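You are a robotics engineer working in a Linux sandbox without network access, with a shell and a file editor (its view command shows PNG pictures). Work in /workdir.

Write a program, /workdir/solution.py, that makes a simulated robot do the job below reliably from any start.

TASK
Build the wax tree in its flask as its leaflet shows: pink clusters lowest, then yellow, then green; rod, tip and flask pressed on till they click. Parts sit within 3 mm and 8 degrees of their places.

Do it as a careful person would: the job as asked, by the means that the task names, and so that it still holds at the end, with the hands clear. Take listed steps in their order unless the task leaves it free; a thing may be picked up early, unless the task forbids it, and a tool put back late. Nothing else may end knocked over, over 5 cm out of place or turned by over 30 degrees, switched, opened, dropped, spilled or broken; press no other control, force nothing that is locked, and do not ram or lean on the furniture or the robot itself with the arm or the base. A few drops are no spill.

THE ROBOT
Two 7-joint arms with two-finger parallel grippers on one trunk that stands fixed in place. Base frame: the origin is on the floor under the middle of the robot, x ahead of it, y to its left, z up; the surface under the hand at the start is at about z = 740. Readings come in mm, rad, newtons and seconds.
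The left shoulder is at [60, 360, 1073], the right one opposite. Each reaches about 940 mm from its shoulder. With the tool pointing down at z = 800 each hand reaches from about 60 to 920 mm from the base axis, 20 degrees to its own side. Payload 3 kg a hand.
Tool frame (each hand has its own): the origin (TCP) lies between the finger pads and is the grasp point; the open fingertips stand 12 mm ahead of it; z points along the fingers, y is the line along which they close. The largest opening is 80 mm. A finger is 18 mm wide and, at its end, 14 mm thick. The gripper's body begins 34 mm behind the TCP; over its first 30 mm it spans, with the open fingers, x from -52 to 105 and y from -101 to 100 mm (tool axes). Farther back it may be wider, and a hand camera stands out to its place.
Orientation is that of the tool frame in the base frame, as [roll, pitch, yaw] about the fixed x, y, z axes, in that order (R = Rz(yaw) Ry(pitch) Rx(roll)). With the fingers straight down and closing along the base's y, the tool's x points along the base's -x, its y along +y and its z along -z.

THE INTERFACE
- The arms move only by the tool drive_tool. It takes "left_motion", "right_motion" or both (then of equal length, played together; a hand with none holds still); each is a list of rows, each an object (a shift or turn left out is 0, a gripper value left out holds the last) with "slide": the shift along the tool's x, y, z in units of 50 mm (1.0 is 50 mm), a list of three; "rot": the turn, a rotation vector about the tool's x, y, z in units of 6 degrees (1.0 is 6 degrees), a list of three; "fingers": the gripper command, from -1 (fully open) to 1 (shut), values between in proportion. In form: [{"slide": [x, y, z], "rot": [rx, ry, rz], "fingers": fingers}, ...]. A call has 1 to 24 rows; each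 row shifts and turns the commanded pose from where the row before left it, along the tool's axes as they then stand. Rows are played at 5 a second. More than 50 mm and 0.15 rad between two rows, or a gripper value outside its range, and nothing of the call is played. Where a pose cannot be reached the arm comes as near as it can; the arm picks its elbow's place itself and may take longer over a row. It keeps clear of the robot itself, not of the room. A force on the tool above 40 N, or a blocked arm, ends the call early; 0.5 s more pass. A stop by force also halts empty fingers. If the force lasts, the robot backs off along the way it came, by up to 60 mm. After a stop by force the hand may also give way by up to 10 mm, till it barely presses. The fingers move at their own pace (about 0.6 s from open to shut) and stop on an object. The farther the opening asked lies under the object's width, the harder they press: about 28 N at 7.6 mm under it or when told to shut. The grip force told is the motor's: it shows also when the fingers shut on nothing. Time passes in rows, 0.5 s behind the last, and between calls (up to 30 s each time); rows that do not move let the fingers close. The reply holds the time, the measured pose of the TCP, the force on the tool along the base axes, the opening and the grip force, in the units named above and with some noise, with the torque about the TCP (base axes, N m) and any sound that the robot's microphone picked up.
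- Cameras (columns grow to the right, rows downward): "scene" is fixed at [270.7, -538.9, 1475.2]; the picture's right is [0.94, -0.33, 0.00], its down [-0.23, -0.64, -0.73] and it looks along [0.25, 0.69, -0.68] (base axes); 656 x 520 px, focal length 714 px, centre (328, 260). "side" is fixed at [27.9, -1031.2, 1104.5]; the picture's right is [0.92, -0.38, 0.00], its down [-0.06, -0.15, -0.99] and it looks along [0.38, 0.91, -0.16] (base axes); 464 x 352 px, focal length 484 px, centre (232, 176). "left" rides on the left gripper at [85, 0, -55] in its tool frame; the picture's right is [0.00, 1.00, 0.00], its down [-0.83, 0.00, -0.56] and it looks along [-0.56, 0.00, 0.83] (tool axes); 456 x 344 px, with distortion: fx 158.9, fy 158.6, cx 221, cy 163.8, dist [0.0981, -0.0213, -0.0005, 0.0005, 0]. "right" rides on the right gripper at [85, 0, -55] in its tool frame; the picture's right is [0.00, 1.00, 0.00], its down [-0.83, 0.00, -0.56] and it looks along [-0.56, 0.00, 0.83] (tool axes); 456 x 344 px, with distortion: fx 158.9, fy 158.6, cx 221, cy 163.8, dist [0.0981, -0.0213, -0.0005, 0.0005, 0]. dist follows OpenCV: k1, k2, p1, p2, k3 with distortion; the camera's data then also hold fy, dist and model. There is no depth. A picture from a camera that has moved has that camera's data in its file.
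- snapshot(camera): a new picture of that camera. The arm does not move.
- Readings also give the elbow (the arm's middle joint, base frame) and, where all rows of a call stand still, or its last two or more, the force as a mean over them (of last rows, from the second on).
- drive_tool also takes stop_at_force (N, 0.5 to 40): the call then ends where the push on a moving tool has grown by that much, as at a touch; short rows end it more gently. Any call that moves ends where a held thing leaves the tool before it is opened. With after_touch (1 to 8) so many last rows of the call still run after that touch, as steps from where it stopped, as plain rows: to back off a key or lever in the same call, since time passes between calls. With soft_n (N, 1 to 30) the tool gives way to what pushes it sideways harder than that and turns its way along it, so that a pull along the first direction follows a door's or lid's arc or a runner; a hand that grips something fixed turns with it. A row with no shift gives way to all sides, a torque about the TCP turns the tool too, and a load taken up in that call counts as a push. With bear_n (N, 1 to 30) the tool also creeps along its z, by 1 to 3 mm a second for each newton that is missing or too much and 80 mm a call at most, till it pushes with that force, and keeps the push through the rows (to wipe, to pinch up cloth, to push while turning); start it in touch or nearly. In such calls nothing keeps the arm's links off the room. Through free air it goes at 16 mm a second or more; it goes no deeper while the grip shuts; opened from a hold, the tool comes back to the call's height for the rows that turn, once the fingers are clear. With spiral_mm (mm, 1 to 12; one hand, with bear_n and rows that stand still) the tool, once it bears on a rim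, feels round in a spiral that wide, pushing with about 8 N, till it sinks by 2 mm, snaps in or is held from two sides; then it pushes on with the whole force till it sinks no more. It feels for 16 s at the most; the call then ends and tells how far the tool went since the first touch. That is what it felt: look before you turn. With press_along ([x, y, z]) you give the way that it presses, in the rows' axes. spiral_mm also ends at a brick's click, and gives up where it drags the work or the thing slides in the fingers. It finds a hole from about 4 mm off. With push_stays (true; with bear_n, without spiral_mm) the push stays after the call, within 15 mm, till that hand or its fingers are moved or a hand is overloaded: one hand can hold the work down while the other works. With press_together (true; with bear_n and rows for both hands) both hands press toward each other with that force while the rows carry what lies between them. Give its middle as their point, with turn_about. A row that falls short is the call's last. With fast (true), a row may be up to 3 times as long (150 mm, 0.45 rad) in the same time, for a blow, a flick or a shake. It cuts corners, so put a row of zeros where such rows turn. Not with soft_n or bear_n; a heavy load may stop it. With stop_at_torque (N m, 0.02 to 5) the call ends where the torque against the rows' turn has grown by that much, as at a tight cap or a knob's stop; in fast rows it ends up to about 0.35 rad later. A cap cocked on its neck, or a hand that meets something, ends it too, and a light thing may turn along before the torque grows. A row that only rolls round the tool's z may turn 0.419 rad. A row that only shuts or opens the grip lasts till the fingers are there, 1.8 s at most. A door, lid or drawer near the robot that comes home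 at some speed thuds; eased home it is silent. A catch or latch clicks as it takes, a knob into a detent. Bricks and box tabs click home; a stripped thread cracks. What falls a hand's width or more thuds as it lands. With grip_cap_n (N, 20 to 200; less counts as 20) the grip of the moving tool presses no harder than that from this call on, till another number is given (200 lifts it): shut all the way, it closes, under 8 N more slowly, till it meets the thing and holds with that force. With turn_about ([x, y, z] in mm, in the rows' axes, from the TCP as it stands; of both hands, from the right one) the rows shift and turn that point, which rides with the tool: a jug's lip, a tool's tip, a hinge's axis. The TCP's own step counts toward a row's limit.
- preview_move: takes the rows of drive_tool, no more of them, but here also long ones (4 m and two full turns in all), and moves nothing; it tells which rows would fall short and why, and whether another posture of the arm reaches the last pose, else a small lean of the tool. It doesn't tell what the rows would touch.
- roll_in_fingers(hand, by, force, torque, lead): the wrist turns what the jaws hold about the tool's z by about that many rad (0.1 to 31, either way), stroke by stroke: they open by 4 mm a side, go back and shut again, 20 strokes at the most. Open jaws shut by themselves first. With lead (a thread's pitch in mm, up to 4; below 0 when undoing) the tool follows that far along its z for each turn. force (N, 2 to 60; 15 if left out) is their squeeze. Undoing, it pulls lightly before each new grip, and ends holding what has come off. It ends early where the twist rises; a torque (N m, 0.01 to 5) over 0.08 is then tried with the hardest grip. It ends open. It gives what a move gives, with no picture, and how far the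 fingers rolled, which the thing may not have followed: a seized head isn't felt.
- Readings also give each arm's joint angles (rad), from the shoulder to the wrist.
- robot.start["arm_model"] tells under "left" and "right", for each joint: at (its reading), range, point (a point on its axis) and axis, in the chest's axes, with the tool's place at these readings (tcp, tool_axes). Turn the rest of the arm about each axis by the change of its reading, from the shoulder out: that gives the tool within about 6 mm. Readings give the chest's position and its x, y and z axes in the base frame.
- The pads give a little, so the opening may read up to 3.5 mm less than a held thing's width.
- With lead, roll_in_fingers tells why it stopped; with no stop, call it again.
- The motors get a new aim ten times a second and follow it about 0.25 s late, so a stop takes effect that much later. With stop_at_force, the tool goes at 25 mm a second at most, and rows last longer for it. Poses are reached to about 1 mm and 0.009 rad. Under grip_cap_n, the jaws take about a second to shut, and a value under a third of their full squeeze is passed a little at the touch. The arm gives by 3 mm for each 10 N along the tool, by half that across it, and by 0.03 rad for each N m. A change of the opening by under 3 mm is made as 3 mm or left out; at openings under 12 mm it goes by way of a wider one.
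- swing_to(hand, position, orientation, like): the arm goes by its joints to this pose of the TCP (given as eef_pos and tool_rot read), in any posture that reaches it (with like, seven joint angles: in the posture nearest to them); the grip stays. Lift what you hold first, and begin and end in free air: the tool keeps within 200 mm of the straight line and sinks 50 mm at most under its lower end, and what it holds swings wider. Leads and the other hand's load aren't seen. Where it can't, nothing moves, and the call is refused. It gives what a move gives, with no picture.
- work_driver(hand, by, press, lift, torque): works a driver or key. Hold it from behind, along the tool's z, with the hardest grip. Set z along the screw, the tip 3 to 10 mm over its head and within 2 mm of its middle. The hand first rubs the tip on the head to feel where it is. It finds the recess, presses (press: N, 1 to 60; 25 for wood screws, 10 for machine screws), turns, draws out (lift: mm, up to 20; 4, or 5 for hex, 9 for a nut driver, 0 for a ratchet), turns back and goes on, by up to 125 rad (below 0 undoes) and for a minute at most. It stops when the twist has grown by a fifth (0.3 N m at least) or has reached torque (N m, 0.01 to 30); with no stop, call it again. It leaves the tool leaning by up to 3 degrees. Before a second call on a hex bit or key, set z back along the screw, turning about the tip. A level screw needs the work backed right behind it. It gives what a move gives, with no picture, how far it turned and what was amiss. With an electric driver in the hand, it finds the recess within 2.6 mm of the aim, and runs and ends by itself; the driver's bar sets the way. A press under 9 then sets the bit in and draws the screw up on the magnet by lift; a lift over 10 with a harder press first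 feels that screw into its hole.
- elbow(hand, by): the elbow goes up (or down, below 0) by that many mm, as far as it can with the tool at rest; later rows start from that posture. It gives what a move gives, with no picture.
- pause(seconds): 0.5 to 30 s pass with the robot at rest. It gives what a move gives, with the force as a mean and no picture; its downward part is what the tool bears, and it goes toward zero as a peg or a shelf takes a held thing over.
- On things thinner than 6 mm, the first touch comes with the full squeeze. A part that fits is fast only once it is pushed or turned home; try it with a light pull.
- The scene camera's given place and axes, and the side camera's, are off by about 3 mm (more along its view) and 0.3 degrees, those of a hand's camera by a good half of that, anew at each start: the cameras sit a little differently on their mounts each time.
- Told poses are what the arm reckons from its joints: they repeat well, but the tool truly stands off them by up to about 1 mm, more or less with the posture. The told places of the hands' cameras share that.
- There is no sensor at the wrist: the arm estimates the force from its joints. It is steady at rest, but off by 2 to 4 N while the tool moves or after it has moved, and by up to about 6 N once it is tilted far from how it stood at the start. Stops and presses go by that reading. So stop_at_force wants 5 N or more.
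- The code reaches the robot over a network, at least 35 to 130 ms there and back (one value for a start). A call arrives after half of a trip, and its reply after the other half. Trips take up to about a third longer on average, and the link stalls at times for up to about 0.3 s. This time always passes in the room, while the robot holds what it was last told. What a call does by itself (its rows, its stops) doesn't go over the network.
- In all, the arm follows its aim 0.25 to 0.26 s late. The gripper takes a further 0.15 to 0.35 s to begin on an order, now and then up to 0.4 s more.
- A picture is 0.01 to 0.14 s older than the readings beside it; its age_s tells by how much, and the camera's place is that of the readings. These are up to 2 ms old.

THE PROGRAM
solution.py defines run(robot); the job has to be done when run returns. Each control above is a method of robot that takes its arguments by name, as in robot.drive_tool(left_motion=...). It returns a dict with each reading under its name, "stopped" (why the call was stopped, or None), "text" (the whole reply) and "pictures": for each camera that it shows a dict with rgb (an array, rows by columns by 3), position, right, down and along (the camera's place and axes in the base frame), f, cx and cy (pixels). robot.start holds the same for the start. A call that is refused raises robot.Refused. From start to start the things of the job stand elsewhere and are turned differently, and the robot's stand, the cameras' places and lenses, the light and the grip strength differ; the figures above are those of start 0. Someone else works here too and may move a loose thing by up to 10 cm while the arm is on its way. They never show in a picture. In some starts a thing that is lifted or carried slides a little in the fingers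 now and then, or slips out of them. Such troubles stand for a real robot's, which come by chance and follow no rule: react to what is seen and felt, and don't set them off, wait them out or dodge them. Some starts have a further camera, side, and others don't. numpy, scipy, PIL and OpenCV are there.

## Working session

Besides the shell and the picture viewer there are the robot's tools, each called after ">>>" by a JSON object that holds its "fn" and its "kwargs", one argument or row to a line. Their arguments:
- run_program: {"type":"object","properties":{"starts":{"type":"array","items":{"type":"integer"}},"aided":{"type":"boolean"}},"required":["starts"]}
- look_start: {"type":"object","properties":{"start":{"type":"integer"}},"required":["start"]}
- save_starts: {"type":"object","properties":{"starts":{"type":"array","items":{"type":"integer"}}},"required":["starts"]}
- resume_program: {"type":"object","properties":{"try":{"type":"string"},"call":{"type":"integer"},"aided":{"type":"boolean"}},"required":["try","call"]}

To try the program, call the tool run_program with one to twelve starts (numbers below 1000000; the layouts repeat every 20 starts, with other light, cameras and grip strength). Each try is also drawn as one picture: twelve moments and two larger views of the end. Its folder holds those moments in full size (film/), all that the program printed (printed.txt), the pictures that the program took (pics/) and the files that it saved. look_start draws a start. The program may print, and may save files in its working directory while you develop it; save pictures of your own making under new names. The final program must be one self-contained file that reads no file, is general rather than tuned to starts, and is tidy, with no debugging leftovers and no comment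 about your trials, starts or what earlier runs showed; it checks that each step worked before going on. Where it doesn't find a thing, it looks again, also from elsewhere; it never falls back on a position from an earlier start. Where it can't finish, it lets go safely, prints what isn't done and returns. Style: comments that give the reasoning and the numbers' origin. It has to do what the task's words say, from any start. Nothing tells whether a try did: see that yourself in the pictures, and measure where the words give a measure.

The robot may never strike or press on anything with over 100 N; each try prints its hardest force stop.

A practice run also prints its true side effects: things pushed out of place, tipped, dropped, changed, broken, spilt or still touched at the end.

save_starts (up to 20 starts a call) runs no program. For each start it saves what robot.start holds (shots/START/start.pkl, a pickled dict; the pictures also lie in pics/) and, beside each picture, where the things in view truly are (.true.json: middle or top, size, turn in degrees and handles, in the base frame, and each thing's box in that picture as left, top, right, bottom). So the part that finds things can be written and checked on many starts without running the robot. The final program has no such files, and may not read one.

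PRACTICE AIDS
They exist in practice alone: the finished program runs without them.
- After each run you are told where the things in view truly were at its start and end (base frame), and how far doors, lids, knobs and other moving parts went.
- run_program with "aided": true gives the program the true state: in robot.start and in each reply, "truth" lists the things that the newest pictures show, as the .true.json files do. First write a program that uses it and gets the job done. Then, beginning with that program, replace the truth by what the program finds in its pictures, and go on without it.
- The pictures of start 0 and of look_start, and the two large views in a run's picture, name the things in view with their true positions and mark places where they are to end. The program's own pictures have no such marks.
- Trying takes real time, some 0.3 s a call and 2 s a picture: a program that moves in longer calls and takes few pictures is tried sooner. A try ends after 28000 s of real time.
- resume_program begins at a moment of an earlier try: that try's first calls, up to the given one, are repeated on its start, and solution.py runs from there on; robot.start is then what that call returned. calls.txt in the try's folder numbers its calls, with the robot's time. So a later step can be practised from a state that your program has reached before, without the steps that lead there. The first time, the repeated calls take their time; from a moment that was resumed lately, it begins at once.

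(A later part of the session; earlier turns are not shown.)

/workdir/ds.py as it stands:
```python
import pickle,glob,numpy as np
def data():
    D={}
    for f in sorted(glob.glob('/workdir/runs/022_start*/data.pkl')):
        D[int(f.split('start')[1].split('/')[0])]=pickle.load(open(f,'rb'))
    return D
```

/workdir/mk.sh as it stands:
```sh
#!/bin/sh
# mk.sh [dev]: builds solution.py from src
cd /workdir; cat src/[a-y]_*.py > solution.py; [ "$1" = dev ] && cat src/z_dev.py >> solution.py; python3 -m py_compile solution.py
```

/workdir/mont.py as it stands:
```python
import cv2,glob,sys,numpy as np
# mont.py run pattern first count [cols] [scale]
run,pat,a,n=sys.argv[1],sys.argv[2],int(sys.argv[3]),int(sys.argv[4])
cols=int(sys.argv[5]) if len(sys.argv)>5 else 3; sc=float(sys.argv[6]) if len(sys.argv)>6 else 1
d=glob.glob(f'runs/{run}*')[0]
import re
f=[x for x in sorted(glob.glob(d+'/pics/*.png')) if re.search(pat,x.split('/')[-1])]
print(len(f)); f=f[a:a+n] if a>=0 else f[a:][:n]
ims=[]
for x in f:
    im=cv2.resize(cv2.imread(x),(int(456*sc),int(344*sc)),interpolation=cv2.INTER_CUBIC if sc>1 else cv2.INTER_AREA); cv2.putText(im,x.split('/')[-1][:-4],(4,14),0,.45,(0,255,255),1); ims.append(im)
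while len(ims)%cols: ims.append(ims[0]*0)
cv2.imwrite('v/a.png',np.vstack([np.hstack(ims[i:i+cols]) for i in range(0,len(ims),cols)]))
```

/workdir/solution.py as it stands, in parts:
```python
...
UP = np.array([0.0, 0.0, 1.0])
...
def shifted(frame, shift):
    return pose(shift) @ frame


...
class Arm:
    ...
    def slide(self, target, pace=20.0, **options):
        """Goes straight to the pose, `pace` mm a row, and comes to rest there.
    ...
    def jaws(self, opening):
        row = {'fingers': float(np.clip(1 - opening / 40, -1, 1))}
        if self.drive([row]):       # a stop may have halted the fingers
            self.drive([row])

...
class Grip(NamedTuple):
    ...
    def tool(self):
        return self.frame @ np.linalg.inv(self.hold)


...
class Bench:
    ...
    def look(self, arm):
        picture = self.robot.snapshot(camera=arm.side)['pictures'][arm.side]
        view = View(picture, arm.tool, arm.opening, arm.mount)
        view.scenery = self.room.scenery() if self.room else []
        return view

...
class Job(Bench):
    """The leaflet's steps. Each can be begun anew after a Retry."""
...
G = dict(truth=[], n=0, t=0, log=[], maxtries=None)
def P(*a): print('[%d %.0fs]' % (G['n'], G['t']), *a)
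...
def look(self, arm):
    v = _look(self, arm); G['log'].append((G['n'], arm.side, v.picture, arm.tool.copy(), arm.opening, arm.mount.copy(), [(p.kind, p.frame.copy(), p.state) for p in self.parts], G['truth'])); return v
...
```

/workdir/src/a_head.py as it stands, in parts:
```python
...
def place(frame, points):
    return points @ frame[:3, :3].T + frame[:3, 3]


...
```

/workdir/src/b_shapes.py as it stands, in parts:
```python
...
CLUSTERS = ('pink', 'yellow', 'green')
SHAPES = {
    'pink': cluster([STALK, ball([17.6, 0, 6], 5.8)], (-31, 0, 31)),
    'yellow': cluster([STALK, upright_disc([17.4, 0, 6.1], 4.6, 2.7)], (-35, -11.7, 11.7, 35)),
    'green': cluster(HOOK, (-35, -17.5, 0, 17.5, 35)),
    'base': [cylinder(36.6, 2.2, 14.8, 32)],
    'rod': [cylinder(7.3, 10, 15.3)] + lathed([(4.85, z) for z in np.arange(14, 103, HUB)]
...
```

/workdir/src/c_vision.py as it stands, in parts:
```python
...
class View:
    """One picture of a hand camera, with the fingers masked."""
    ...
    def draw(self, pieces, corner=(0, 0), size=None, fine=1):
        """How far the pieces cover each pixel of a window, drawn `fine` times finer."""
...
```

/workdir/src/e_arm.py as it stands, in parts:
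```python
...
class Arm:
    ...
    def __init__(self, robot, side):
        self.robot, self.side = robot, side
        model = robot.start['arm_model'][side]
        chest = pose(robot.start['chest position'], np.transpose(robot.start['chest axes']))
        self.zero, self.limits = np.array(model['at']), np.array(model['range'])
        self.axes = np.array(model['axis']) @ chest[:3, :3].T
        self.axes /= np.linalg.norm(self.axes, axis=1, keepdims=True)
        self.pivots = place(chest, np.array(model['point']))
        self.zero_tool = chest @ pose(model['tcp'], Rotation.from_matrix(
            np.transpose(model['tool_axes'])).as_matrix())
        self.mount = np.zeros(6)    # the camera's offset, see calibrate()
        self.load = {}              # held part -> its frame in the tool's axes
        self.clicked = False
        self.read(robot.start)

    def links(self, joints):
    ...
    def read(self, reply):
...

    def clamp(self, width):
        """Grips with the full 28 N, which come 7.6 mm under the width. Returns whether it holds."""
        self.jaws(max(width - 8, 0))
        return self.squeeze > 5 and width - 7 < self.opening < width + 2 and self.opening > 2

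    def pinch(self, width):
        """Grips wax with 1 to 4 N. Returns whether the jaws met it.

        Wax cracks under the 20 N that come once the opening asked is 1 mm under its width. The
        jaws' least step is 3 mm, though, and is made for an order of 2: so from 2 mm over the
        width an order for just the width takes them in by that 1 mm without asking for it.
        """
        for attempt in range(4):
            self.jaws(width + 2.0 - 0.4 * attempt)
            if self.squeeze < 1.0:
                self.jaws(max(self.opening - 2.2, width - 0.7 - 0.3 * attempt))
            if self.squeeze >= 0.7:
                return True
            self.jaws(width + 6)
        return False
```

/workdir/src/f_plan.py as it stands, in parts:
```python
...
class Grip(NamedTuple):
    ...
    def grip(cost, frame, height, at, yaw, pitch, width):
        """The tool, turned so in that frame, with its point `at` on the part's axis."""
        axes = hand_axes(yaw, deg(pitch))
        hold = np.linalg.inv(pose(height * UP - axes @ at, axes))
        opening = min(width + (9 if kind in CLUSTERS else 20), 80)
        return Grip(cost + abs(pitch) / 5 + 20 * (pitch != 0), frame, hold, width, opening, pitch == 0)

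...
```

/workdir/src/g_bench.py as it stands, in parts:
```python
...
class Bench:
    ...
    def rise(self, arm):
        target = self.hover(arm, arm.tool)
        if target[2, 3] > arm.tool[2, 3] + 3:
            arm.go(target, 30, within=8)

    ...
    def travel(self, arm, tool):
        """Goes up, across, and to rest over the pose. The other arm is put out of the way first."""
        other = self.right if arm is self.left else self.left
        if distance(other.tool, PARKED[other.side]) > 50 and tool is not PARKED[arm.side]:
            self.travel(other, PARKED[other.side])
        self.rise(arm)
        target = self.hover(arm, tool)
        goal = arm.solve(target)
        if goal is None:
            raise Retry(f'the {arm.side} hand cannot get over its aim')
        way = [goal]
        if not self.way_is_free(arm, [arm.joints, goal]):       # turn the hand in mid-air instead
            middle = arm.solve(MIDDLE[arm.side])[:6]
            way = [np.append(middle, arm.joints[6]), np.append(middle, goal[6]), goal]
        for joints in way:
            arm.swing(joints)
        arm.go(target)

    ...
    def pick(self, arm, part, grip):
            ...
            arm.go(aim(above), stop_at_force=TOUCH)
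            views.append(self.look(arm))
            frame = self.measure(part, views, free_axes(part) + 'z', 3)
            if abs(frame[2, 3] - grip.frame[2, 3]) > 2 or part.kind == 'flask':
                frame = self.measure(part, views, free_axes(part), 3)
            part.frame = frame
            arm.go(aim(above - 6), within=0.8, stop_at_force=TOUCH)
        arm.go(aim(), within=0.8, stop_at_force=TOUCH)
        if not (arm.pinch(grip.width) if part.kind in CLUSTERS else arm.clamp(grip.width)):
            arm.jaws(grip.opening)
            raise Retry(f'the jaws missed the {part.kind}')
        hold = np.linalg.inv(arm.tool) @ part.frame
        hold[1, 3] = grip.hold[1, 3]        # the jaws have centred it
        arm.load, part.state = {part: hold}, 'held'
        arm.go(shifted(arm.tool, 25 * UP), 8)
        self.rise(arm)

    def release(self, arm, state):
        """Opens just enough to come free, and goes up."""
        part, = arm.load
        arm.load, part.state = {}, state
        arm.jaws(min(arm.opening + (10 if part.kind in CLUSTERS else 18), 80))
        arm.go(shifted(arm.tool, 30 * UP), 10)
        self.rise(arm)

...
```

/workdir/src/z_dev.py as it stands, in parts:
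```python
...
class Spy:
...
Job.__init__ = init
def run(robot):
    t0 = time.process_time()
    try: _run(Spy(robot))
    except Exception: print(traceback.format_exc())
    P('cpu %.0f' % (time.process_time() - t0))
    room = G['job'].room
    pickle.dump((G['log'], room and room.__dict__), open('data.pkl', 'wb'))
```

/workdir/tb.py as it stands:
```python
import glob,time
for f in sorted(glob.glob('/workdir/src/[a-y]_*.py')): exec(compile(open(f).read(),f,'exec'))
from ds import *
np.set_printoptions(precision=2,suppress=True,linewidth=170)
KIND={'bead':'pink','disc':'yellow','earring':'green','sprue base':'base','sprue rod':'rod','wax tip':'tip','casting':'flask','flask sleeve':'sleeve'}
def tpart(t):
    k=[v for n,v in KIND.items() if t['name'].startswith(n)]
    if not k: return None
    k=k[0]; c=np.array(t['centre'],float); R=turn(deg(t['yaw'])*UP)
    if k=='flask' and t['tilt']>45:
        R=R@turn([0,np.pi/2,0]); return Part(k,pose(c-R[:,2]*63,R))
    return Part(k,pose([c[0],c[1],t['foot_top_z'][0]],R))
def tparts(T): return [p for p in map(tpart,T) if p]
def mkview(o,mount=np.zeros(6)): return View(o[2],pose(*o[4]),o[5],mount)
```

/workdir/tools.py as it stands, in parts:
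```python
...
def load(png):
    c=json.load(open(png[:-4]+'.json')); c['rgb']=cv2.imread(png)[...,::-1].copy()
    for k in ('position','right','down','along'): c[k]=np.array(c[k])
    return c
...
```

```bash
cd /workdir && python3 - <<'EOF'
import cv2,numpy as np,glob
f=sorted(glob.glob('runs/025_start2/film/*'));print([x.split('/')[-1] for x in f])
EOF
grep -n "rod" runs/019_start2/solution.py | head -20; grep -i "rod" runs/019_start2/printed.txt | head -12 | cut -c1-220; python3 mont.py 025 '0(54|66|68)_left' 0 3 3 1.0
```

```text
['00_0s.png', '01_16s.png', '02_42s.png', '03_70s.png', '04_87s.png', '05_105s.png', '06_133s.png', '07_162s.png', '08_195s.png', '09_230s.png', '10_286s.png', '11_324s.png']
80:    rod=np.array(get('sprue rod')[0]['centre']); base=np.array(get('sprue base')[0]['centre'])
81:    b.go(L,[*rod[:2],900],DOWN,fingers=fing(40),quiet=True); exact([*rod[:2],843],DOWN); print(grip(0))
84:    print(show(near('sprue rod')),show(near('sprue base')))
96:            rod=np.array(near('sprue rod',cam='scene')['centre']) if False else rod
98:            r=near('sprue rod'); base=np.array(r['centre']); h=near(name,[*base[:2],890])
101:            h2=near(name,[*base[:2],p[2]-10]); r2=near('sprue rod')
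104:            print(k,offs[k],s,'\n    held',show(h),'low',show(h2),'rod',show(r2),'\n    end',show(h3)); k+=1
107:    R=turn(np.array([*base[:2],900]),Y(0,base)); base=np.array(near('sprue rod')['centre']); exact([*base[:2],880],R)
    held ([406.0, -89.0, 889.0], 146.0, 0, [883.0, 895.0]) low ([407.0, -88.0, 821.0], 146.0, 0, [816.0, 827.0]) rod ([408.0, -88.0, 802.0], -90.0, 0, [746.0, 857.0]) 
    held ([407.0, -89.0, 891.0], -125.0, 2, [885.0, 897.0]) low ([407.0, -89.0, 822.0], -126.0, 2, [816.0, 829.0]) rod ([408.0, -89.0, 802.0], -90.0, 1, [746.0, 858.0]) 
    held ([406.0, -88.0, 890.0], 145.0, 0, [884.0, 895.0]) low ([408.0, -88.0, 822.0], 145.0, 0, [816.0, 827.0]) rod ([408.0, -88.0, 802.0], -90.0, 0, [746.0, 857.0]) 
    held ([407.0, -88.0, 890.0], 55.0, 1, [884.0, 896.0]) low ([407.0, -90.0, 822.0], 55.0, 1, [816.0, 828.0]) rod ([408.0, -89.0, 802.0], -90.0, 1, [746.0, 858.0]) 
    held ([406.0, -87.0, 890.0], -35.0, 0, [884.0, 896.0]) low ([407.0, -88.0, 822.0], -34.0, 2, [815.0, 828.0]) rod ([408.0, -88.0, 802.0], -90.0, 0, [746.0, 857.0]) 
    held ([407.0, -88.0, 891.0], 55.0, 0, [885.0, 897.0]) low ([408.0, -89.0, 810.0], -35.0, 0, [804.0, 816.0]) rod ([408.0, -88.0, 802.0], -90.0, 0, [746.0, 857.0]) 
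    held ([406.0, -87.0, 890.0], 146.0, 0, [884.0, 896.0]) low ([408.0, -86.0, 837.0], 146.0, 6, [829.0, 844.0]) rod ([408.0, -87.0, 802.0], -90.0, 1, [747.0, 858.0]) 
    held ([406.0, -89.0, 890.0], -124.0, 0, [884.0, 896.0]) low ([410.0, -90.0, 859.0], -121.0, 34, [839.0, 879.0]) rod ([409.0, -87.0, 802.0], -90.0, 1, [746.0, 858.0]) 
3
```

View /workdir/v/a.png

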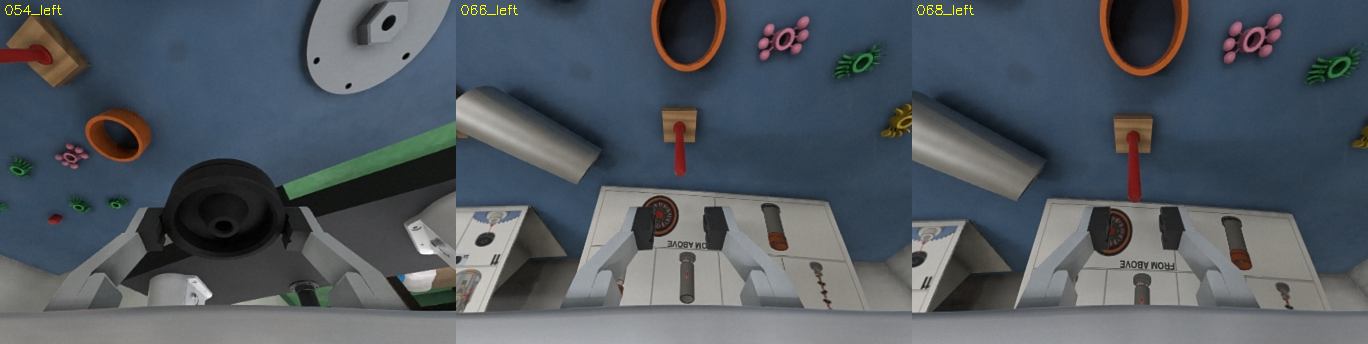

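```bash
cd /workdir && cat > exp.sh <<'EOF'
#!/bin/sh
# exp.sh file.py : solution = src + dev + file (which redefines _run)
cd /workdir; ./mk.sh dev; cat $1 >> solution.py; python3 -m py_compile solution.py
EOF
chmod +x exp.sh; cat > e1.py <<'EOF'
def _run(robot):
    job = Job(robot); arm = job.left; home = arm.tool.copy()
    for i, (w, pace) in enumerate([(2, 30), (0, 30), (2, 30), (0, 30), (2, 30), (2,30)]):
        arm.jaws(w); P('grip', w, arm.opening, arm.squeeze)
        for dz, pc in ((25, 8), (150, pace), (25, 20)):
            s = arm.slide(shifted(home, dz * UP), pc); job.look(arm)
            P('  ', dz, arm.opening, arm.squeeze, [(t['centre'], t['tilt']) for t in G['truth'] if t['name'] == 'sprue rod'])
        arm.slide(home, 5, stop_at_force=8); arm.jaws(30); arm.slide(home)
EOF
./exp.sh e1.py
```

```text
(no output)
```

>>> {"fn": "resume_program", "kwargs": {
  "try": "025_start2",
  "call": 59,
  "aided": true
}}

```text
start 2: the program ran to its end; ended at 157 s after 60 calls; force stops 0; side effects: none; picture: runs/026_start2/film.png
truly, at the start (base frame, mm): sprue base middle [408.0, -88.0, 748.0], turned -1.0 degrees; bead cluster middle [518.0, 177.0, 746.0], turned 97.0 degrees; bead cluster middle [523.0, 456.0, 746.0], turned 37.0 degrees; disc cluster middle [609.0, 358.0, 746.0], turned -169.0 degrees; disc cluster middle [343.0, 26.0, 746.0], turned 82.0 degrees; earring cluster middle [542.0, 265.0, 746.0], turned 105.0 degrees; earring cluster middle [442.0, 269.0, 746.0], turned -10.0 degrees; earring cluster middle [524.0, 393.0, 746.0], turned -174.0 degrees; earring cluster middle [411.0, 208.0, 746.0], turned -102.0 degrees; flask sleeve middle [507.0, 78.0, 757.0], turned 31.0 degrees; sprue rod middle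 [605.0, 70.0, 805.0], turned -90.0 degrees; wax tip middle [442.0, 342.0, 747.0], turned -50.0 degrees; casting flask middle [621.0, -110.0, 770.0], turned -129.0 degrees; hatch panel middle [590.0, -213.0, 786.0], turned 180.0 degrees; barrel panel middle [590.0, -255.0, 786.0], turned 0.0 degrees; barrel panel middle [590.0, -293.0, 786.0], turned 0.0 degrees
truly, at the end (base frame, mm): sprue base middle [450.0, -51.0, 748.0], turned -1.0 degrees; bead cluster middle [518.0, 177.0, 746.0], turned 97.0 degrees; bead cluster middle [523.0, 456.0, 746.0], turned 37.0 degrees; disc cluster middle [609.0, 358.0, 746.0], turned -169.0 degrees; disc cluster middle [343.0, 26.0, 746.0], turned 82.0 degrees; earring cluster middle [542.0, 265.0, 746.0], turned 105.0 degrees; earring cluster middle [442.0, 269.0, 746.0], turned -10.0 degrees; earring cluster middle [524.0, 393.0, 746.0], turned -174.0 degrees; earring cluster middle [411.0, 208.0, 746.0], turned -102.0 degrees; flask sleeve middle [507.0, 78.0, 757.0], turned 31.0 degrees; sprue rod middle [591.0, 61.0, 807.0], turned -82.0 degrees; wax tip middle [442.0, 342.0, 747.0], turned -50.0 degrees; casting flask middle [621.0, -110.0, 770.0], turned -129.0 degrees; wax tree leaflet middle [839.0, 128.0, 873.0], turned -95.0 degrees; hatch panel middle [590.0, -213.0, 786.0], turned 180.0 degrees; barrel panel middle [590.0, -255.0, 786.0], turned 0.0 degrees
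[1 92s] grip 2 9.9 21.6
[3 93s]    25 9.9 21.6 [([605.0, 69.0, 830.0], 0)]
[4 95s] STOP drive_tool stopped in row 6 (left hand): the held thing left the tool; the commanded pose is now the measured one [605.1, 70.4, 994.0] [0.7, -0.9, -1.6]
[4 95s] heard: thud
[5 95s]    150 2.0 0.2 [([591.0, 61.0, 807.0], 19)]
[7 97s]    25 2.0 0.1 [([591.0, 61.0, 807.0], 19)]
[11 103s] grip 0 0.0 21.8
[13 104s]    25 0.0 22.2 [([591.0, 61.0, 807.0], 19)]
[15 106s]    150 0.0 22.1 [([591.0, 61.0, 807.0], 19)]
[17 108s]    25 0.0 22.1 [([591.0, 61.0, 807.0], 19)]
[21 114s] grip 2 2.0 0.1
[23 116s]    25 2.0 0.1 [([591.0, 61.0, 807.0], 19)]
[25 118s]    150 2.0 0.1 [([591.0, 61.0, 807.0], 19)]
[27 120s]    25 2.0 0.0 [([591.0, 61.0, 807.0], 19)]
[31 125s] grip 0 0.0 21.8
[33 127s]    25 0.0 21.7 [([591.0, 61.0, 807.0], 19)]
[35 129s]    150 0.0 21.6 [([591.0, 61.0, 807.0], 19)]
[37 131s]    25 0.0 21.4 [([591.0, 61.0, 807.0], 19)]
[41 136s] grip 2 2.0 0.1
[43 138s]    25 2.0 0.0 [([591.0, 61.0, 807.0], 19)]
[45 140s]    150 2.0 0.0 [([591.0, 61.0, 807.0], 19)]
[47 142s]    25 2.0 0.0 [([591.0, 61.0, 807.0], 19)]
[51 147s] grip 2 2.0 0.1
[53 149s]    25 2.0 0.1 [([591.0, 61.0, 807.0], 19)]
[55 151s]    150 2.0 0.1 [([591.0, 61.0, 807.0], 19)]
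[57 153s]    25 2.0 0.0 [([591.0, 61.0, 807.0], 19)]
[60 157s] cpu 1
```

```bash
cd /workdir && python3 mont.py 026 'left' 0 6 3 1.0; ls runs/026_start2/pics | head -12; sed -n 78,90p runs/019_start2/solution.py | cut -c1-260; head -12 runs/019_start2/printed.txt | cut -c1-200
```

```text
18
077_left.json
077_left.png
079_left.json
079_left.png
081_left.json
081_left.png
088_left.json
088_left.png
091_left.json
091_left.png
093_left.json
093_left.png
    b.snap('left'); T={(t['name'],tuple(t['centre'])):t for t in b.st['truth']+robot.start['truth']}.values()
    get=lambda n:[t for t in T if t['name']==n]
    rod=np.array(get('sprue rod')[0]['centre']); base=np.array(get('sprue base')[0]['centre'])
    b.go(L,[*rod[:2],900],DOWN,fingers=fing(40),quiet=True); exact([*rod[:2],843],DOWN); print(grip(0))
    up(900); b.go(L,[*base[:2],900],quiet=True); exact([*base[:2],856],DOWN)
    b.go(L,[*base[:2],832],step=2,stop_at_force=25); print(heard()); grip(40); up(900)
    print(show(near('sprue rod')),show(near('sprue base')))
    k=0; axis=-0.6
    offs=[(0,0),(0,0),(1.5,0),(0,-1.5),(0,0),(-2.5,0),(0,2.5),(3.5,0)]
    for name,w0,g in (('bead cluster',16.55,0),('disc cluster',16.55,0),('earring cluster',46.8,np.pi/2)):
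        for t in get(name):
            c=np.array(t['centre'],float)
            R=turn(np.array([c[0],c[1],900]),Y(np.radians(t['yaw'])+g,c)); grip(w0+7)
0:9.9/28.1[]
left go [408. -88. 832.] err [ 0.3 -1.   7.1] [ 0.02 -0.11 -0.02] F [-2.0, 4.0, 16.9] w 9.9 t 17.2 ['heard: snap']
['heard: snap']
([408.0, -88.0, 802.0], -90.0, 0, [746.0, 857.0]) ([408.0, -88.0, 748.0], -1.0, 0, [740.0, 756.0])
0 (0, 0) 18.8:18.7/0.2[] 16.7:16.3/1.7[] F [-0.1, -0.3, 1.4] [] 23.6:23.5/0.1[] 
    held ([406.0, -89.0, 889.0], 146.0, 0, [883.0, 895.0]) low ([407.0, -88.0, 821.0], 146.0, 0, [816.0, 827.0]) rod ([408.0, -88.0, 802.0], -90.0, 0, [746.0, 857.0]) 
    end ([408.0, -88.0, 766.0], 144.0, 0, [760.0, 771.0])
1 (0, 0) 18.8:18.4/0.1[] 16.4:16.3/3.1[] F [1.0, -1.3, 2.5] [] 23.6:23.5/0.0[] 
    held ([407.0, -89.0, 891.0], -125.0, 2, [885.0, 897.0]) low ([407.0, -89.0, 822.0], -126.0, 2, [816.0, 829.0]) rod ([408.0, -89.0, 802.0], -90.0, 1, [746.0, 858.0]) 
    end ([408.0, -88.0, 777.0], -127.0, 0, [771.0, 782.0])
2 (1.5, 0) 18.8:18.4/0.2[] 16.4:16.3/2.3[] F [0.3, -0.3, 1.1] [] 23.6:23.5/0.1[] 
    held ([406.0, -88.0, 890.0], 145.0, 0, [884.0, 895.0]) low ([408.0, -88.0, 822.0], 145.0, 0, [816.0, 827.0]) rod ([408.0, -88.0, 802.0], -90.0, 0, [746.0, 857.0]) 
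```

View /workdir/v/a.png

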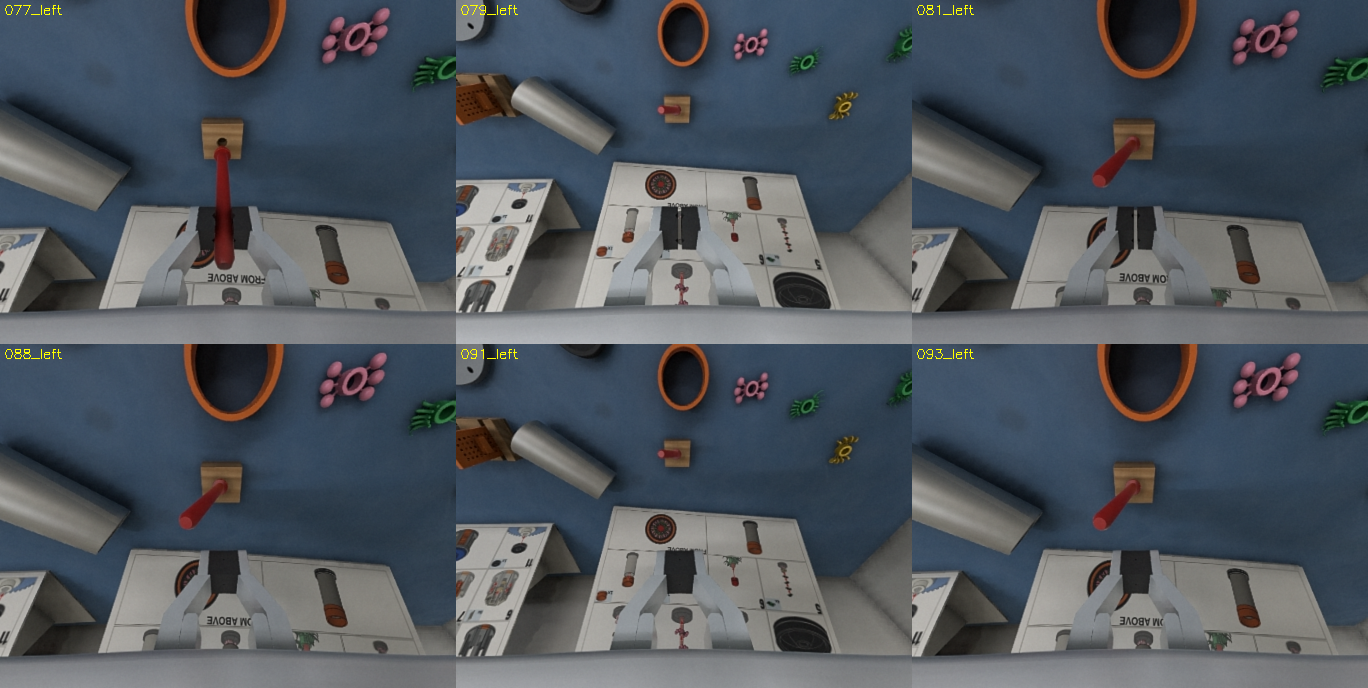

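```bash
cd /workdir && for r in 019 020 021; do grep -oE "[ :]0:[0-9.]+/[0-9.]+|^0:[0-9.]+/[0-9.]+" runs/$r*/printed.txt | head -4; done; sed -n 1,60p lib0.py | grep -n "def fing" -A3; grep -n "def grip" -A8 runs/019_start2/solution.py | head -24; python3 - <<'EOF'
import json,glob
for r in ('015_start2','019_start2','025_start2'):
    print(r, json.load(open(f'runs/{r}/pics/000_left.json')))
EOF
```

```text
0:9.9/28.1
0:16.0/27.5
0:59.2/27.9
0:0.0/17.5
0:59.8/28.2
0:60.2/27.9
54:    def grip(w,**k):
55-        b.upd(robot.drive_tool(left_motion=[{'fingers':fing(w)}],**k))
56-        if b.last['stopped']: b.cmd[L]=b.pose(L)
57-        return '%s:%s/%s%s'%(round(w,1),W(),F(),heard())
58-    def exact(p,R,**k):
59-        b.go(L,p,R,quiet=True,still=1,**k); q,_=b.pose(L)
60-        if np.linalg.norm(q-p)>1.2:
61-            b.cmd[L]=(q,b.cmd[L][1]); b.go(L,p,R,quiet=True,still=1)
62-    def near(name,c=None,cam='left'):
015_start2 {'position': [507.6, 312.7, 1092.5], 'right': [-0.0002, 1.0, -0.0005], 'down': [0.8271, 0.0005, 0.562], 'along': [0.5619, -0.0003, -0.8271], 'f': 158.9, 'cx': 221.0, 'cy': 163.8, 'fy': 158.6, 'dist': [0.0981, -0.0213, -0.0005, 0.0005, 0], 'model': 'radial', 'age_s': 0.022}
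019_start2 {'position': [507.6, 312.7, 1092.5], 'right': [-0.0002, 1.0, -0.0005], 'down': [0.8271, 0.0005, 0.562], 'along': [0.5619, -0.0003, -0.8271], 'f': 158.9, 'cx': 221.0, 'cy': 163.8, 'fy': 158.6, 'dist': [0.0981, -0.0213, -0.0005, 0.0005, 0], 'model': 'radial', 'age_s': 0.022}
025_start2 {'position': [507.6, 312.7, 1092.5], 'right': [-0.0002, 1.0, -0.0005], 'down': [0.8271, 0.0005, 0.562], 'along': [0.5619, -0.0003, -0.8271], 'f': 158.9, 'cx': 221.0, 'cy': 163.8, 'fy': 158.6, 'dist': [0.0981, -0.0213, -0.0005, 0.0005, 0], 'model': 'radial', 'age_s': 0.022}
```

```bash
cd /workdir && cat > e1.py <<'EOF'
def _run(robot):
    job = Job(robot); arm = job.left; home = arm.tool.copy()
    arm.jaws(0); P('grip', arm.opening, arm.squeeze)
    for dz in range(15, 170, 15):
        s = arm.slide(shifted(home, dz * UP), 8); job.look(arm)
        P('  ', dz, arm.opening, arm.squeeze, [(t['centre'], t['tilt']) for t in G['truth'] if t['name'] == 'sprue rod'])
        if s: break
EOF
./exp.sh e1.py
```

```text
(no output)
```

>>> {"fn": "resume_program", "kwargs": {
  "try": "025_start2",
  "call": 59,
  "aided": true
}}

```text
start 2: the program ran to its end; ended at 106 s after 23 calls; force stops 0; side effects: wax rod is still touched; picture: runs/027_start2/film.png
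truly, at the start (base frame, mm): sprue base middle [408.0, -88.0, 748.0], turned -1.0 degrees; bead cluster middle [518.0, 177.0, 746.0], turned 97.0 degrees; bead cluster middle [523.0, 456.0, 746.0], turned 37.0 degrees; disc cluster middle [609.0, 358.0, 746.0], turned -169.0 degrees; disc cluster middle [343.0, 26.0, 746.0], turned 82.0 degrees; earring cluster middle [542.0, 265.0, 746.0], turned 105.0 degrees; earring cluster middle [442.0, 269.0, 746.0], turned -10.0 degrees; earring cluster middle [524.0, 393.0, 746.0], turned -174.0 degrees; earring cluster middle [411.0, 208.0, 746.0], turned -102.0 degrees; flask sleeve middle [507.0, 78.0, 757.0], turned 31.0 degrees; sprue rod middle [605.0, 70.0, 805.0], turned -90.0 degrees; wax tip middle [442.0, 342.0, 747.0], turned -50.0 degrees; casting flask middle [621.0, -110.0, 770.0], turned -129.0 degrees; hatch panel middle [590.0, -213.0, 786.0], turned 180.0 degrees; barrel panel middle [590.0, -255.0, 786.0], turned 0.0 degrees; barrel panel middle [590.0, -293.0, 786.0], turned 0.0 degrees
truly, at the end (base frame, mm): sprue base middle [450.0, -51.0, 748.0], turned -1.0 degrees; bead cluster middle [518.0, 177.0, 746.0], turned 97.0 degrees; bead cluster middle [523.0, 456.0, 746.0], turned 37.0 degrees; disc cluster middle [609.0, 358.0, 746.0], turned -169.0 degrees; disc cluster middle [343.0, 26.0, 746.0], turned 82.0 degrees; earring cluster middle [542.0, 265.0, 746.0], turned 105.0 degrees; earring cluster middle [442.0, 269.0, 746.0], turned -10.0 degrees; earring cluster middle [524.0, 393.0, 746.0], turned -174.0 degrees; earring cluster middle [411.0, 208.0, 746.0], turned -102.0 degrees; flask sleeve middle [507.0, 78.0, 757.0], turned 31.0 degrees; sprue rod middle [605.0, 70.0, 971.0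], turned -90.0 degrees; wax tip middle [442.0, 342.0, 747.0], turned -50.0 degrees; casting flask middle [621.0, -110.0, 770.0], turned -129.0 degrees; wax tree leaflet middle [839.0, 128.0, 873.0], turned -95.0 degrees; hatch panel middle [590.0, -213.0, 786.0], turned 180.0 degrees; bearing bush middle [358.0, -375.0, 748.0], turned -90.0 degrees
[1 92s] grip 9.9 27.8
[3 93s]    15 9.9 27.8 [([605.0, 70.0, 820.0], 0)]
[5 94s]    30 9.9 27.3 [([605.0, 70.0, 835.0], 0)]
[7 96s]    45 9.9 28.3 [([605.0, 70.0, 851.0], 0)]
[9 97s]    60 9.9 28.3 [([605.0, 70.0, 866.0], 1)]
[11 98s]    75 9.9 28.3 [([605.0, 70.0, 881.0], 0)]
[13 99s]    90 9.9 28.0 [([605.0, 70.0, 896.0], 0)]
[15 101s]    105 9.9 28.3 [([605.0, 70.0, 910.0], 0)]
[17 102s]    120 9.9 28.2 [([605.0, 70.0, 926.0], 0)]
[19 103s]    135 9.9 27.8 [([605.0, 70.0, 940.0], 1)]
[21 104s]    150 9.9 27.7 [([605.0, 70.0, 956.0], 0)]
[23 106s]    165 9.9 28.3 [([605.0, 70.0, 971.0], 0)]
[23 106s] cpu 0
```

```bash
cd /workdir && cat > e1.py <<'EOF'
def _run(robot):
    job = Job(robot); arm = job.left; home = arm.tool.copy()
    for i, (w, pace) in enumerate([(0, 30), (0, 30), (2, 8), (2, 15), (2, 30), (2, 30)]):
        arm.jaws(w); P('grip', w, 'pace', pace, arm.opening, arm.squeeze)
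        for dz, pc in ((25, 8), (150, pace), (25, 20)):
            s = arm.slide(shifted(home, dz * UP), pc); job.look(arm)
            P('  ', dz, arm.opening, arm.squeeze, [(t['centre'], t['tilt']) for t in G['truth'] if t['name'] == 'sprue rod'])
            if s: return
        arm.slide(home, 5, stop_at_force=8); arm.jaws(30); arm.slide(home)
EOF
./exp.sh e1.py
```

```text
(no output)
```

>>> {"fn": "resume_program", "kwargs": {
  "try": "025_start2",
  "call": 59,
  "aided": true
}}

```text
start 2: the program ran to its end; ended at 159 s after 60 calls; force stops 0; side effects: none; picture: runs/028_start2/film.png
truly, at the start (base frame, mm): sprue base middle [408.0, -88.0, 748.0], turned -1.0 degrees; bead cluster middle [518.0, 177.0, 746.0], turned 97.0 degrees; bead cluster middle [523.0, 456.0, 746.0], turned 37.0 degrees; disc cluster middle [609.0, 358.0, 746.0], turned -169.0 degrees; disc cluster middle [343.0, 26.0, 746.0], turned 82.0 degrees; earring cluster middle [542.0, 265.0, 746.0], turned 105.0 degrees; earring cluster middle [442.0, 269.0, 746.0], turned -10.0 degrees; earring cluster middle [524.0, 393.0, 746.0], turned -174.0 degrees; earring cluster middle [411.0, 208.0, 746.0], turned -102.0 degrees; flask sleeve middle [507.0, 78.0, 757.0], turned 31.0 degrees; sprue rod middle [605.0, 70.0, 805.0], turned -90.0 degrees; wax tip middle [442.0, 342.0, 747.0], turned -50.0 degrees; casting flask middle [621.0, -110.0, 770.0], turned -129.0 degrees; hatch panel middle [590.0, -213.0, 786.0], turned 180.0 degrees; barrel panel middle [590.0, -255.0, 786.0], turned 0.0 degrees; barrel panel middle [590.0, -293.0, 786.0], turned 0.0 degrees
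truly, at the end (base frame, mm): sprue base middle [450.0, -51.0, 748.0], turned -1.0 degrees; bead cluster middle [518.0, 177.0, 746.0], turned 97.0 degrees; bead cluster middle [523.0, 456.0, 746.0], turned 37.0 degrees; disc cluster middle [609.0, 358.0, 746.0], turned -169.0 degrees; disc cluster middle [343.0, 26.0, 746.0], turned 82.0 degrees; earring cluster middle [542.0, 265.0, 746.0], turned 105.0 degrees; earring cluster middle [442.0, 269.0, 746.0], turned -10.0 degrees; earring cluster middle [524.0, 393.0, 746.0], turned -174.0 degrees; earring cluster middle [411.0, 208.0, 746.0], turned -102.0 degrees; flask sleeve middle [507.0, 78.0, 757.0], turned 31.0 degrees; sprue rod middle [605.0, 70.0, 806.0], turned -90.0 degrees; wax tip middle [442.0, 342.0, 747.0], turned -50.0 degrees; casting flask middle [621.0, -110.0, 770.0], turned -129.0 degrees; wax tree leaflet middle [839.0, 128.0, 873.0], turned -95.0 degrees; hatch panel middle [590.0, -213.0, 786.0], turned 180.0 degrees; barrel panel middle [590.0, -255.0, 786.0], turned 0.0 degrees
[1 92s] grip 0 pace 30 9.9 27.8
[3 93s]    25 9.9 27.8 [([605.0, 69.0, 830.0], 0)]
[5 95s]    150 9.9 27.3 [([604.0, 70.0, 957.0], 0)]
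[7 98s]    25 9.9 28.1 [([606.0, 70.0, 830.0], 1)]
[11 103s] grip 0 pace 30 9.9 27.8
[13 104s]    25 9.9 27.7 [([605.0, 70.0, 830.0], 0)]
[15 106s]    150 9.9 27.9 [([605.0, 70.0, 956.0], 0)]
[17 108s]    25 9.9 27.5 [([606.0, 70.0, 830.0], 0)]
[21 114s] grip 2 pace 8 9.9 23.2
[23 115s]    25 9.9 22.8 [([606.0, 70.0, 831.0], 1)]
[25 119s]    150 9.9 23.4 [([605.0, 70.0, 955.0], 1)]
[27 122s]    25 9.9 23.3 [([606.0, 70.0, 831.0], 0)]
[28 124s] STOP drive_tool stopped in row 6 (left hand): the force on the tool changed by as much as was asked; the commanded pose now li [605.8, 70.7, 850.8] [-0.2, -0.3, 0.1]
[31 127s] grip 2 pace 15 9.9 23.0
[33 128s]    25 9.9 23.0 [([605.0, 70.0, 830.0], 0)]
[35 131s]    150 9.9 23.4 [([605.0, 70.0, 955.0], 0)]
[37 133s]    25 9.9 22.5 [([606.0, 70.0, 830.0], 1)]
[38 135s] STOP drive_tool stopped in row 6 (left hand): the force on the tool changed by as much as was asked; the commanded pose now li [606.5, 70.5, 851.6] [0.6, -1.4, 1.0]
[41 138s] grip 2 pace 30 9.9 22.7
[43 140s]    25 9.9 23.2 [([606.0, 70.0, 830.0], 0)]
[45 142s]    150 9.9 22.9 [([606.0, 71.0, 955.0], 0)]
[47 144s]    25 9.9 23.0 [([606.0, 69.0, 830.0], 0)]
[51 149s] grip 2 pace 30 9.9 22.8
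[53 151s]    25 9.9 23.2 [([606.0, 70.0, 831.0], 0)]
[55 153s]    150 9.9 22.8 [([606.0, 71.0, 956.0], 0)]
[57 155s]    25 9.9 22.8 [([606.0, 70.0, 830.0], 0)]
[60 159s] cpu 1
```

```bash
cd /workdir && python3 - <<'EOF'
s=open('src/e_arm.py').read()
a=s.index('    def clamp'); b=s.index('    def pinch')
s=s[:a]+'''    def clamp(self, width, soft):
        """Grips with the full force, or a soft thing by 8 mm. Returns whether the jaws met it."""
        self.jaws(width - 8 if soft else 0)
        return self.squeeze > 5 and max(width - (7 if soft else 4), 2) < self.opening < width + 2

'''+s[b:]
s=s.replace("        self.clicked = False\n        self.read(robot.start)","        self.clicked = False\n        self.gripped_at = 0.0       # the opening when the load was taken\n        self.read(robot.start)")
open('src/e_arm.py','w').write(s)
s=open('src/g_bench.py').read()
s=s.replace("if not (arm.pinch(grip.width) if part.kind in CLUSTERS else arm.clamp(grip.width)):","if not (arm.pinch(grip.width) if part.kind in CLUSTERS else arm.clamp(grip.width, part.kind == 'base')):")
s=s.replace("arm.load, part.state = {part: hold}, 'held'","arm.load, arm.gripped_at, part.state = {part: hold}, arm.opening, 'held'")
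open('src/g_bench.py','w').write(s)
s=open('src/h_job.py').read()
s=s.replace('''            self.rise(arm)
            if any(''','''            if arm.load and arm.opening < arm.gripped_at - 2:       # the jaws have run on: it is gone
                self.release(arm, 'loose')
            self.rise(arm)
            if any(''')
open('src/h_job.py','w').write(s)
s=open('src/z_dev.py').read()
s=s.replace("def run(robot):\n    t0 = time.process_time()\n    try: _run(Spy(robot))\n    except Exception: print(traceback.format_exc())\n",
"""def run(robot):
    import io, contextlib
    t0 = time.process_time(); buf = io.StringIO()
    with contextlib.redirect_stdout(buf):
        try: _run(Spy(robot))
        except Exception: print(traceback.format_exc())
    open('log.txt', 'w').write(buf.getvalue())
    lines = buf.getvalue().splitlines()
    print('\\n'.join(l[:130] for l in ([l for l in lines if not l.startswith('[')] if len(lines) > 45 else lines)[-40:]))
""")
open('src/z_dev.py','w').write(s)
EOF
./mk.sh dev
```

```text
(no output)
```

>>> {"fn": "run_program", "kwargs": {
  "starts": [2],
  "aided": true
}}

```text
start 2: the program ran to its end; ended at 553 s after 389 calls; force stops 0; side effects: none; picture: runs/029_start2/film.png
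truly, at the start (base frame, mm): sprue base middle [408.0, -88.0, 748.0], turned -1.0 degrees; bead cluster middle [518.0, 177.0, 746.0], turned 97.0 degrees; bead cluster middle [523.0, 456.0, 746.0], turned 37.0 degrees; disc cluster middle [609.0, 358.0, 746.0], turned -169.0 degrees; disc cluster middle [343.0, 26.0, 746.0], turned 82.0 degrees; earring cluster middle [542.0, 265.0, 746.0], turned 105.0 degrees; earring cluster middle [442.0, 269.0, 746.0], turned -10.0 degrees; earring cluster middle [524.0, 393.0, 746.0], turned -174.0 degrees; earring cluster middle [411.0, 208.0, 746.0], turned -102.0 degrees; flask sleeve middle [507.0, 78.0, 757.0], turned 31.0 degrees; sprue rod middle [605.0, 70.0, 805.0], turned -90.0 degrees; wax tip middle [442.0, 342.0, 747.0], turned -50.0 degrees; casting flask middle [621.0, -110.0, 770.0], turned -129.0 degrees; hatch panel middle [590.0, -213.0, 786.0], turned 180.0 degrees; barrel panel middle [590.0, -255.0, 786.0], turned 0.0 degrees; barrel panel middle [590.0, -293.0, 786.0], turned 0.0 degrees
truly, at the end (base frame, mm): sprue base middle [450.0, -51.0, 748.0], turned -1.0 degrees; bead cluster middle [518.0, 177.0, 746.0], turned 97.0 degrees; bead cluster middle [523.0, 456.0, 746.0], turned 37.0 degrees; disc cluster middle [609.0, 358.0, 746.0], turned -169.0 degrees; disc cluster middle [343.0, 26.0, 746.0], turned 82.0 degrees; earring cluster middle [542.0, 265.0, 746.0], turned 105.0 degrees; earring cluster middle [442.0, 269.0, 746.0], turned -10.0 degrees; earring cluster middle [524.0, 393.0, 746.0], turned -174.0 degrees; earring cluster middle [411.0, 208.0, 746.0], turned -102.0 degrees; flask sleeve middle [507.0, 78.0, 757.0], turned 31.0 degrees; sprue rod middle [547.0, 48.0, 747.0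], turned 162.0 degrees; wax tip middle [442.0, 342.0, 747.0], turned -50.0 degrees; casting flask middle [621.0, -110.0, 770.0], turned -129.0 degrees; end plate middle [458.0, -230.0, 753.0], turned -90.0 degrees; bearing bush middle [358.0, -375.0, 748.0], turned -90.0 degrees; hatch panel middle [590.0, -213.0, 786.0], turned 180.0 degrees
t 0
[36 53s]   meas base loose xyz ov 0.99 d [ 0.5 -0.4  0.4] rot [0. 0. 0.] err 0.6 0.0 0.4 yaw 0.0 tilt 0
[43 62s]   holds 68.0 14.3
[48 73s] STOP drive_tool stopped in row 9 (left hand): the force on the tool changed by as much as was asked; the commanded pose n
[48 73s] RELEASE base loose tcp [450.8 -50.1 757.8] grip 68.0 14.8
[51 78s] PICK left rod [605.1  69.4 810.5] cost 0 w 10.0 z [0.0, 0.0, -1.0]
[55 85s]   meas rod loose xy ov 0.98 d [-0.5  0.8  0. ] rot [0. 0. 0.] err -0.4 0.2 0.0 yaw 0.0 tilt 0
[57 88s]   meas rod loose xyz ov 0.98 d [0.  0.2 0.1] rot [0. 0. 0.] err -0.3 0.4 0.1 yaw 0.0 tilt 0
[67 100s]   holds 9.9 28.4
[70 104s]   meas base built xy ov 0.98 d [ 0.1 -0.2  0. ] rot [0. 0. 0.] err 0.7 0.8 0.0 yaw 0.0 tilt 0
[72 109s]   meas base built xy ov 0.98 d [0.1 0.3 0. ] rot [0. 0. 0.] err 0.8 1.1 0.0 yaw 0.0 tilt 0
[72 109s]   meas rod held xyuv ov 0.96 d [-3.   0.1  0. ] rot [ 0.2  0.3 -0. ] err -3.2 0.6 -0.1 yaw 0.0 tilt 0
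[74 112s] STOP drive_tool stopped in row 5 (left hand): the force on the tool changed by as much as was asked; the commanded pose 
rod: the rod did not go home
[102 149s] SURVEY 13 missing [] left 585.0 ceil 876.0 881.0
[105 155s]   meas base built xy ov 0.99 d [-0.3 -0.3  0. ] rot [0. 0. 0.] err 0.4 0.8 0.0 yaw 0.0 tilt 0
[107 160s]   meas base built xy ov 0.99 d [ 0.3 -0.1  0. ] rot [0. 0. 0.] err 0.8 0.8 0.0 yaw 0.0 tilt 0
[107 160s]   meas rod held xyuv ov 0.96 d [-0.9 -0.6  0. ] rot [-0.2  0.6 -0. ] err 1.6 2.3 -0.3 yaw 0.0 tilt 0
[112 166s] STOP drive_tool stopped in row 5 (left hand): the force on the tool changed by as much as was asked; the commanded pose
rod: the rod did not go home
[140 201s] SURVEY 13 missing [] left 585.0 ceil 881.0 887.0
[142 206s] STOP swing_to stopped (left hand): the held thing left the tool; the commanded pose is now the measured one [557.0, 97.
[142 206s] heard: thud
rod: stopped (left hand): the held thing left the tool; the commanded pose is now the measured one
[142 206s] RELEASE rod loose tcp [557.   97.3 983.6] grip 0.0 20.8
[227 319s] SURVEY 12 missing ['rod'] left 585.0 ceil 881.0 887.0
rod: no rod lies where it can be taken
[308 434s] SURVEY 12 missing ['rod'] left 585.0 ceil 881.0 887.0
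rod: no rod lies where it can be taken
[389 553s] SURVEY 12 missing ['rod'] left 585.0 ceil 881.0 887.0
rod: no rod lies where it can be taken
Not done: rod, cluster 1 (pink), cluster 2 (pink), cluster 3 (yellow), cluster 4 (yellow), cluster 5 (green), cluster 6 (green), c
[389 553s] cpu 83
```

```bash
cd /workdir && sed -n 8,26p runs/029_start2/log.txt | cut -c1-230; sed -n 57,75p runs/029_start2/calls.txt | tr '\n' ';'; cat > lk.py <<'EOF'
# lk.py RUN n1,n2.. [cols] [scale] [crop]: looks (by call number) with the model outlines
import sys
exec(open('tb.py').read())
d=sorted(glob.glob(f'runs/{sys.argv[1]}*'))[0]; log,room=pickle.load(open(d+'/data.pkl','rb'))
ns=[int(x) for x in sys.argv[2].split(',')]; cols=int(sys.argv[3]) if len(sys.argv)>3 else 3; sc=float(sys.argv[4]) if len(sys.argv)>4 else 1
crop=int(sys.argv[5]) if len(sys.argv)>5 else 0
ims=[]
for n in ns:
    e=min(log,key=lambda e:abs(e[0]-n)); im=cv2.resize(e[2]['rgb'][...,::-1],None,fx=sc,fy=sc,interpolation=cv2.INTER_CUBIC)
    v=View(e[2],e[3],e[4],e[5])
    for k,f,s in e[6]:
        if s=='loose' and crop: continue
        m=v.draw([place(f,p) for p in SHAPES[k]]); m=cv2.resize(m,None,fx=sc,fy=sc)>0.5
        cv2.drawContours(im,cv2.findContours(m.astype(np.uint8),cv2.RETR_EXTERNAL,cv2.CHAIN_APPROX_NONE)[0],-1,dict(loose=(0,255,255),held=(255,255,0),built=(255,255,255))[s],1)
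    if crop: im=im[int((170-crop)*sc):int((170+crop)*sc),int((221-crop)*sc):int((221+crop)*sc)].copy()
    cv2.putText(im,str(e[0]),(4,14),0,.5,(0,255,255),1); ims.append(im)
while len(ims)%cols: ims.append(ims[0]*0)
cv2.imwrite('v/a.png',np.vstack([np.hstack(ims[i:i+cols]) for i in range(0,len(ims),cols)]))
EOF
python3 lk.py 029 57,70,72,107 4 1.8 110
```

```text
[51 78s] PICK left rod [605.1  69.4 810.5] cost 0 w 10.0 z [0.0, 0.0, -1.0]
[55 85s]   meas rod loose xy ov 0.98 d [-0.5  0.8  0. ] rot [0. 0. 0.] err -0.4 0.2 0.0 yaw 0.0 tilt 0
[57 88s]   meas rod loose xyz ov 0.98 d [0.  0.2 0.1] rot [0. 0. 0.] err -0.3 0.4 0.1 yaw 0.0 tilt 0
[67 100s]   holds 9.9 28.4
[70 104s]   meas base built xy ov 0.98 d [ 0.1 -0.2  0. ] rot [0. 0. 0.] err 0.7 0.8 0.0 yaw 0.0 tilt 0
[72 109s]   meas base built xy ov 0.98 d [0.1 0.3 0. ] rot [0. 0. 0.] err 0.8 1.1 0.0 yaw 0.0 tilt 0
[72 109s]   meas rod held xyuv ov 0.96 d [-3.   0.1  0. ] rot [ 0.2  0.3 -0. ] err -3.2 0.6 -0.1 yaw 0.0 tilt 0
[74 112s] STOP drive_tool stopped in row 5 (left hand): the force on the tool changed by as much as was asked; the commanded pose now li [454.0, -50.4, 848.9] [0.2, -0.4, 0.9]
rod: the rod did not go home
[102 149s] SURVEY 13 missing [] left 585.0 ceil 876.0 881.0
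[105 155s]   meas base built xy ov 0.99 d [-0.3 -0.3  0. ] rot [0. 0. 0.] err 0.4 0.8 0.0 yaw 0.0 tilt 0
[107 160s]   meas base built xy ov 0.99 d [ 0.3 -0.1  0. ] rot [0. 0. 0.] err 0.8 0.8 0.0 yaw 0.0 tilt 0
[107 160s]   meas rod held xyuv ov 0.96 d [-0.9 -0.6  0. ] rot [-0.2  0.6 -0. ] err 1.6 2.3 -0.3 yaw 0.0 tilt 0
[112 166s] STOP drive_tool stopped in row 5 (left hand): the force on the tool changed by as much as was asked; the commanded pose now li [449.8, -52.7, 847.9] [0.2, 0.3, -0.4]
rod: the rod did not go home
[140 201s] SURVEY 13 missing [] left 585.0 ceil 881.0 887.0
[142 206s] STOP swing_to stopped (left hand): the held thing left the tool; the commanded pose is now the measured one [557.0, 97.3, 983.6] [-0.4, -2.0, -0.2]
[142 206s] heard: thud
rod: stopped (left hand): the held thing left the tool; the commanded pose is now the measured one
57 87.5 s snapshot;58 88.6 s drive_tool;59 89.5 s drive_tool;60 90.5 s drive_tool;61 91.5 s drive_tool;62 93.7 s drive_tool;63 94.6 s drive_tool;64 95.6 s drive_tool;65 96.8 s drive_tool;66 98.3 s drive_tool;67 99.9 s drive_tool;68 101.9 s swing_to;69 103.6 s drive_tool;70 103.7 s snapshot;71 108.6 s drive_tool;72 108.7 s snapshot;73 110.8 s drive_tool;74 112.4 s drive_tool;75 114.2 s drive_tool;
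```

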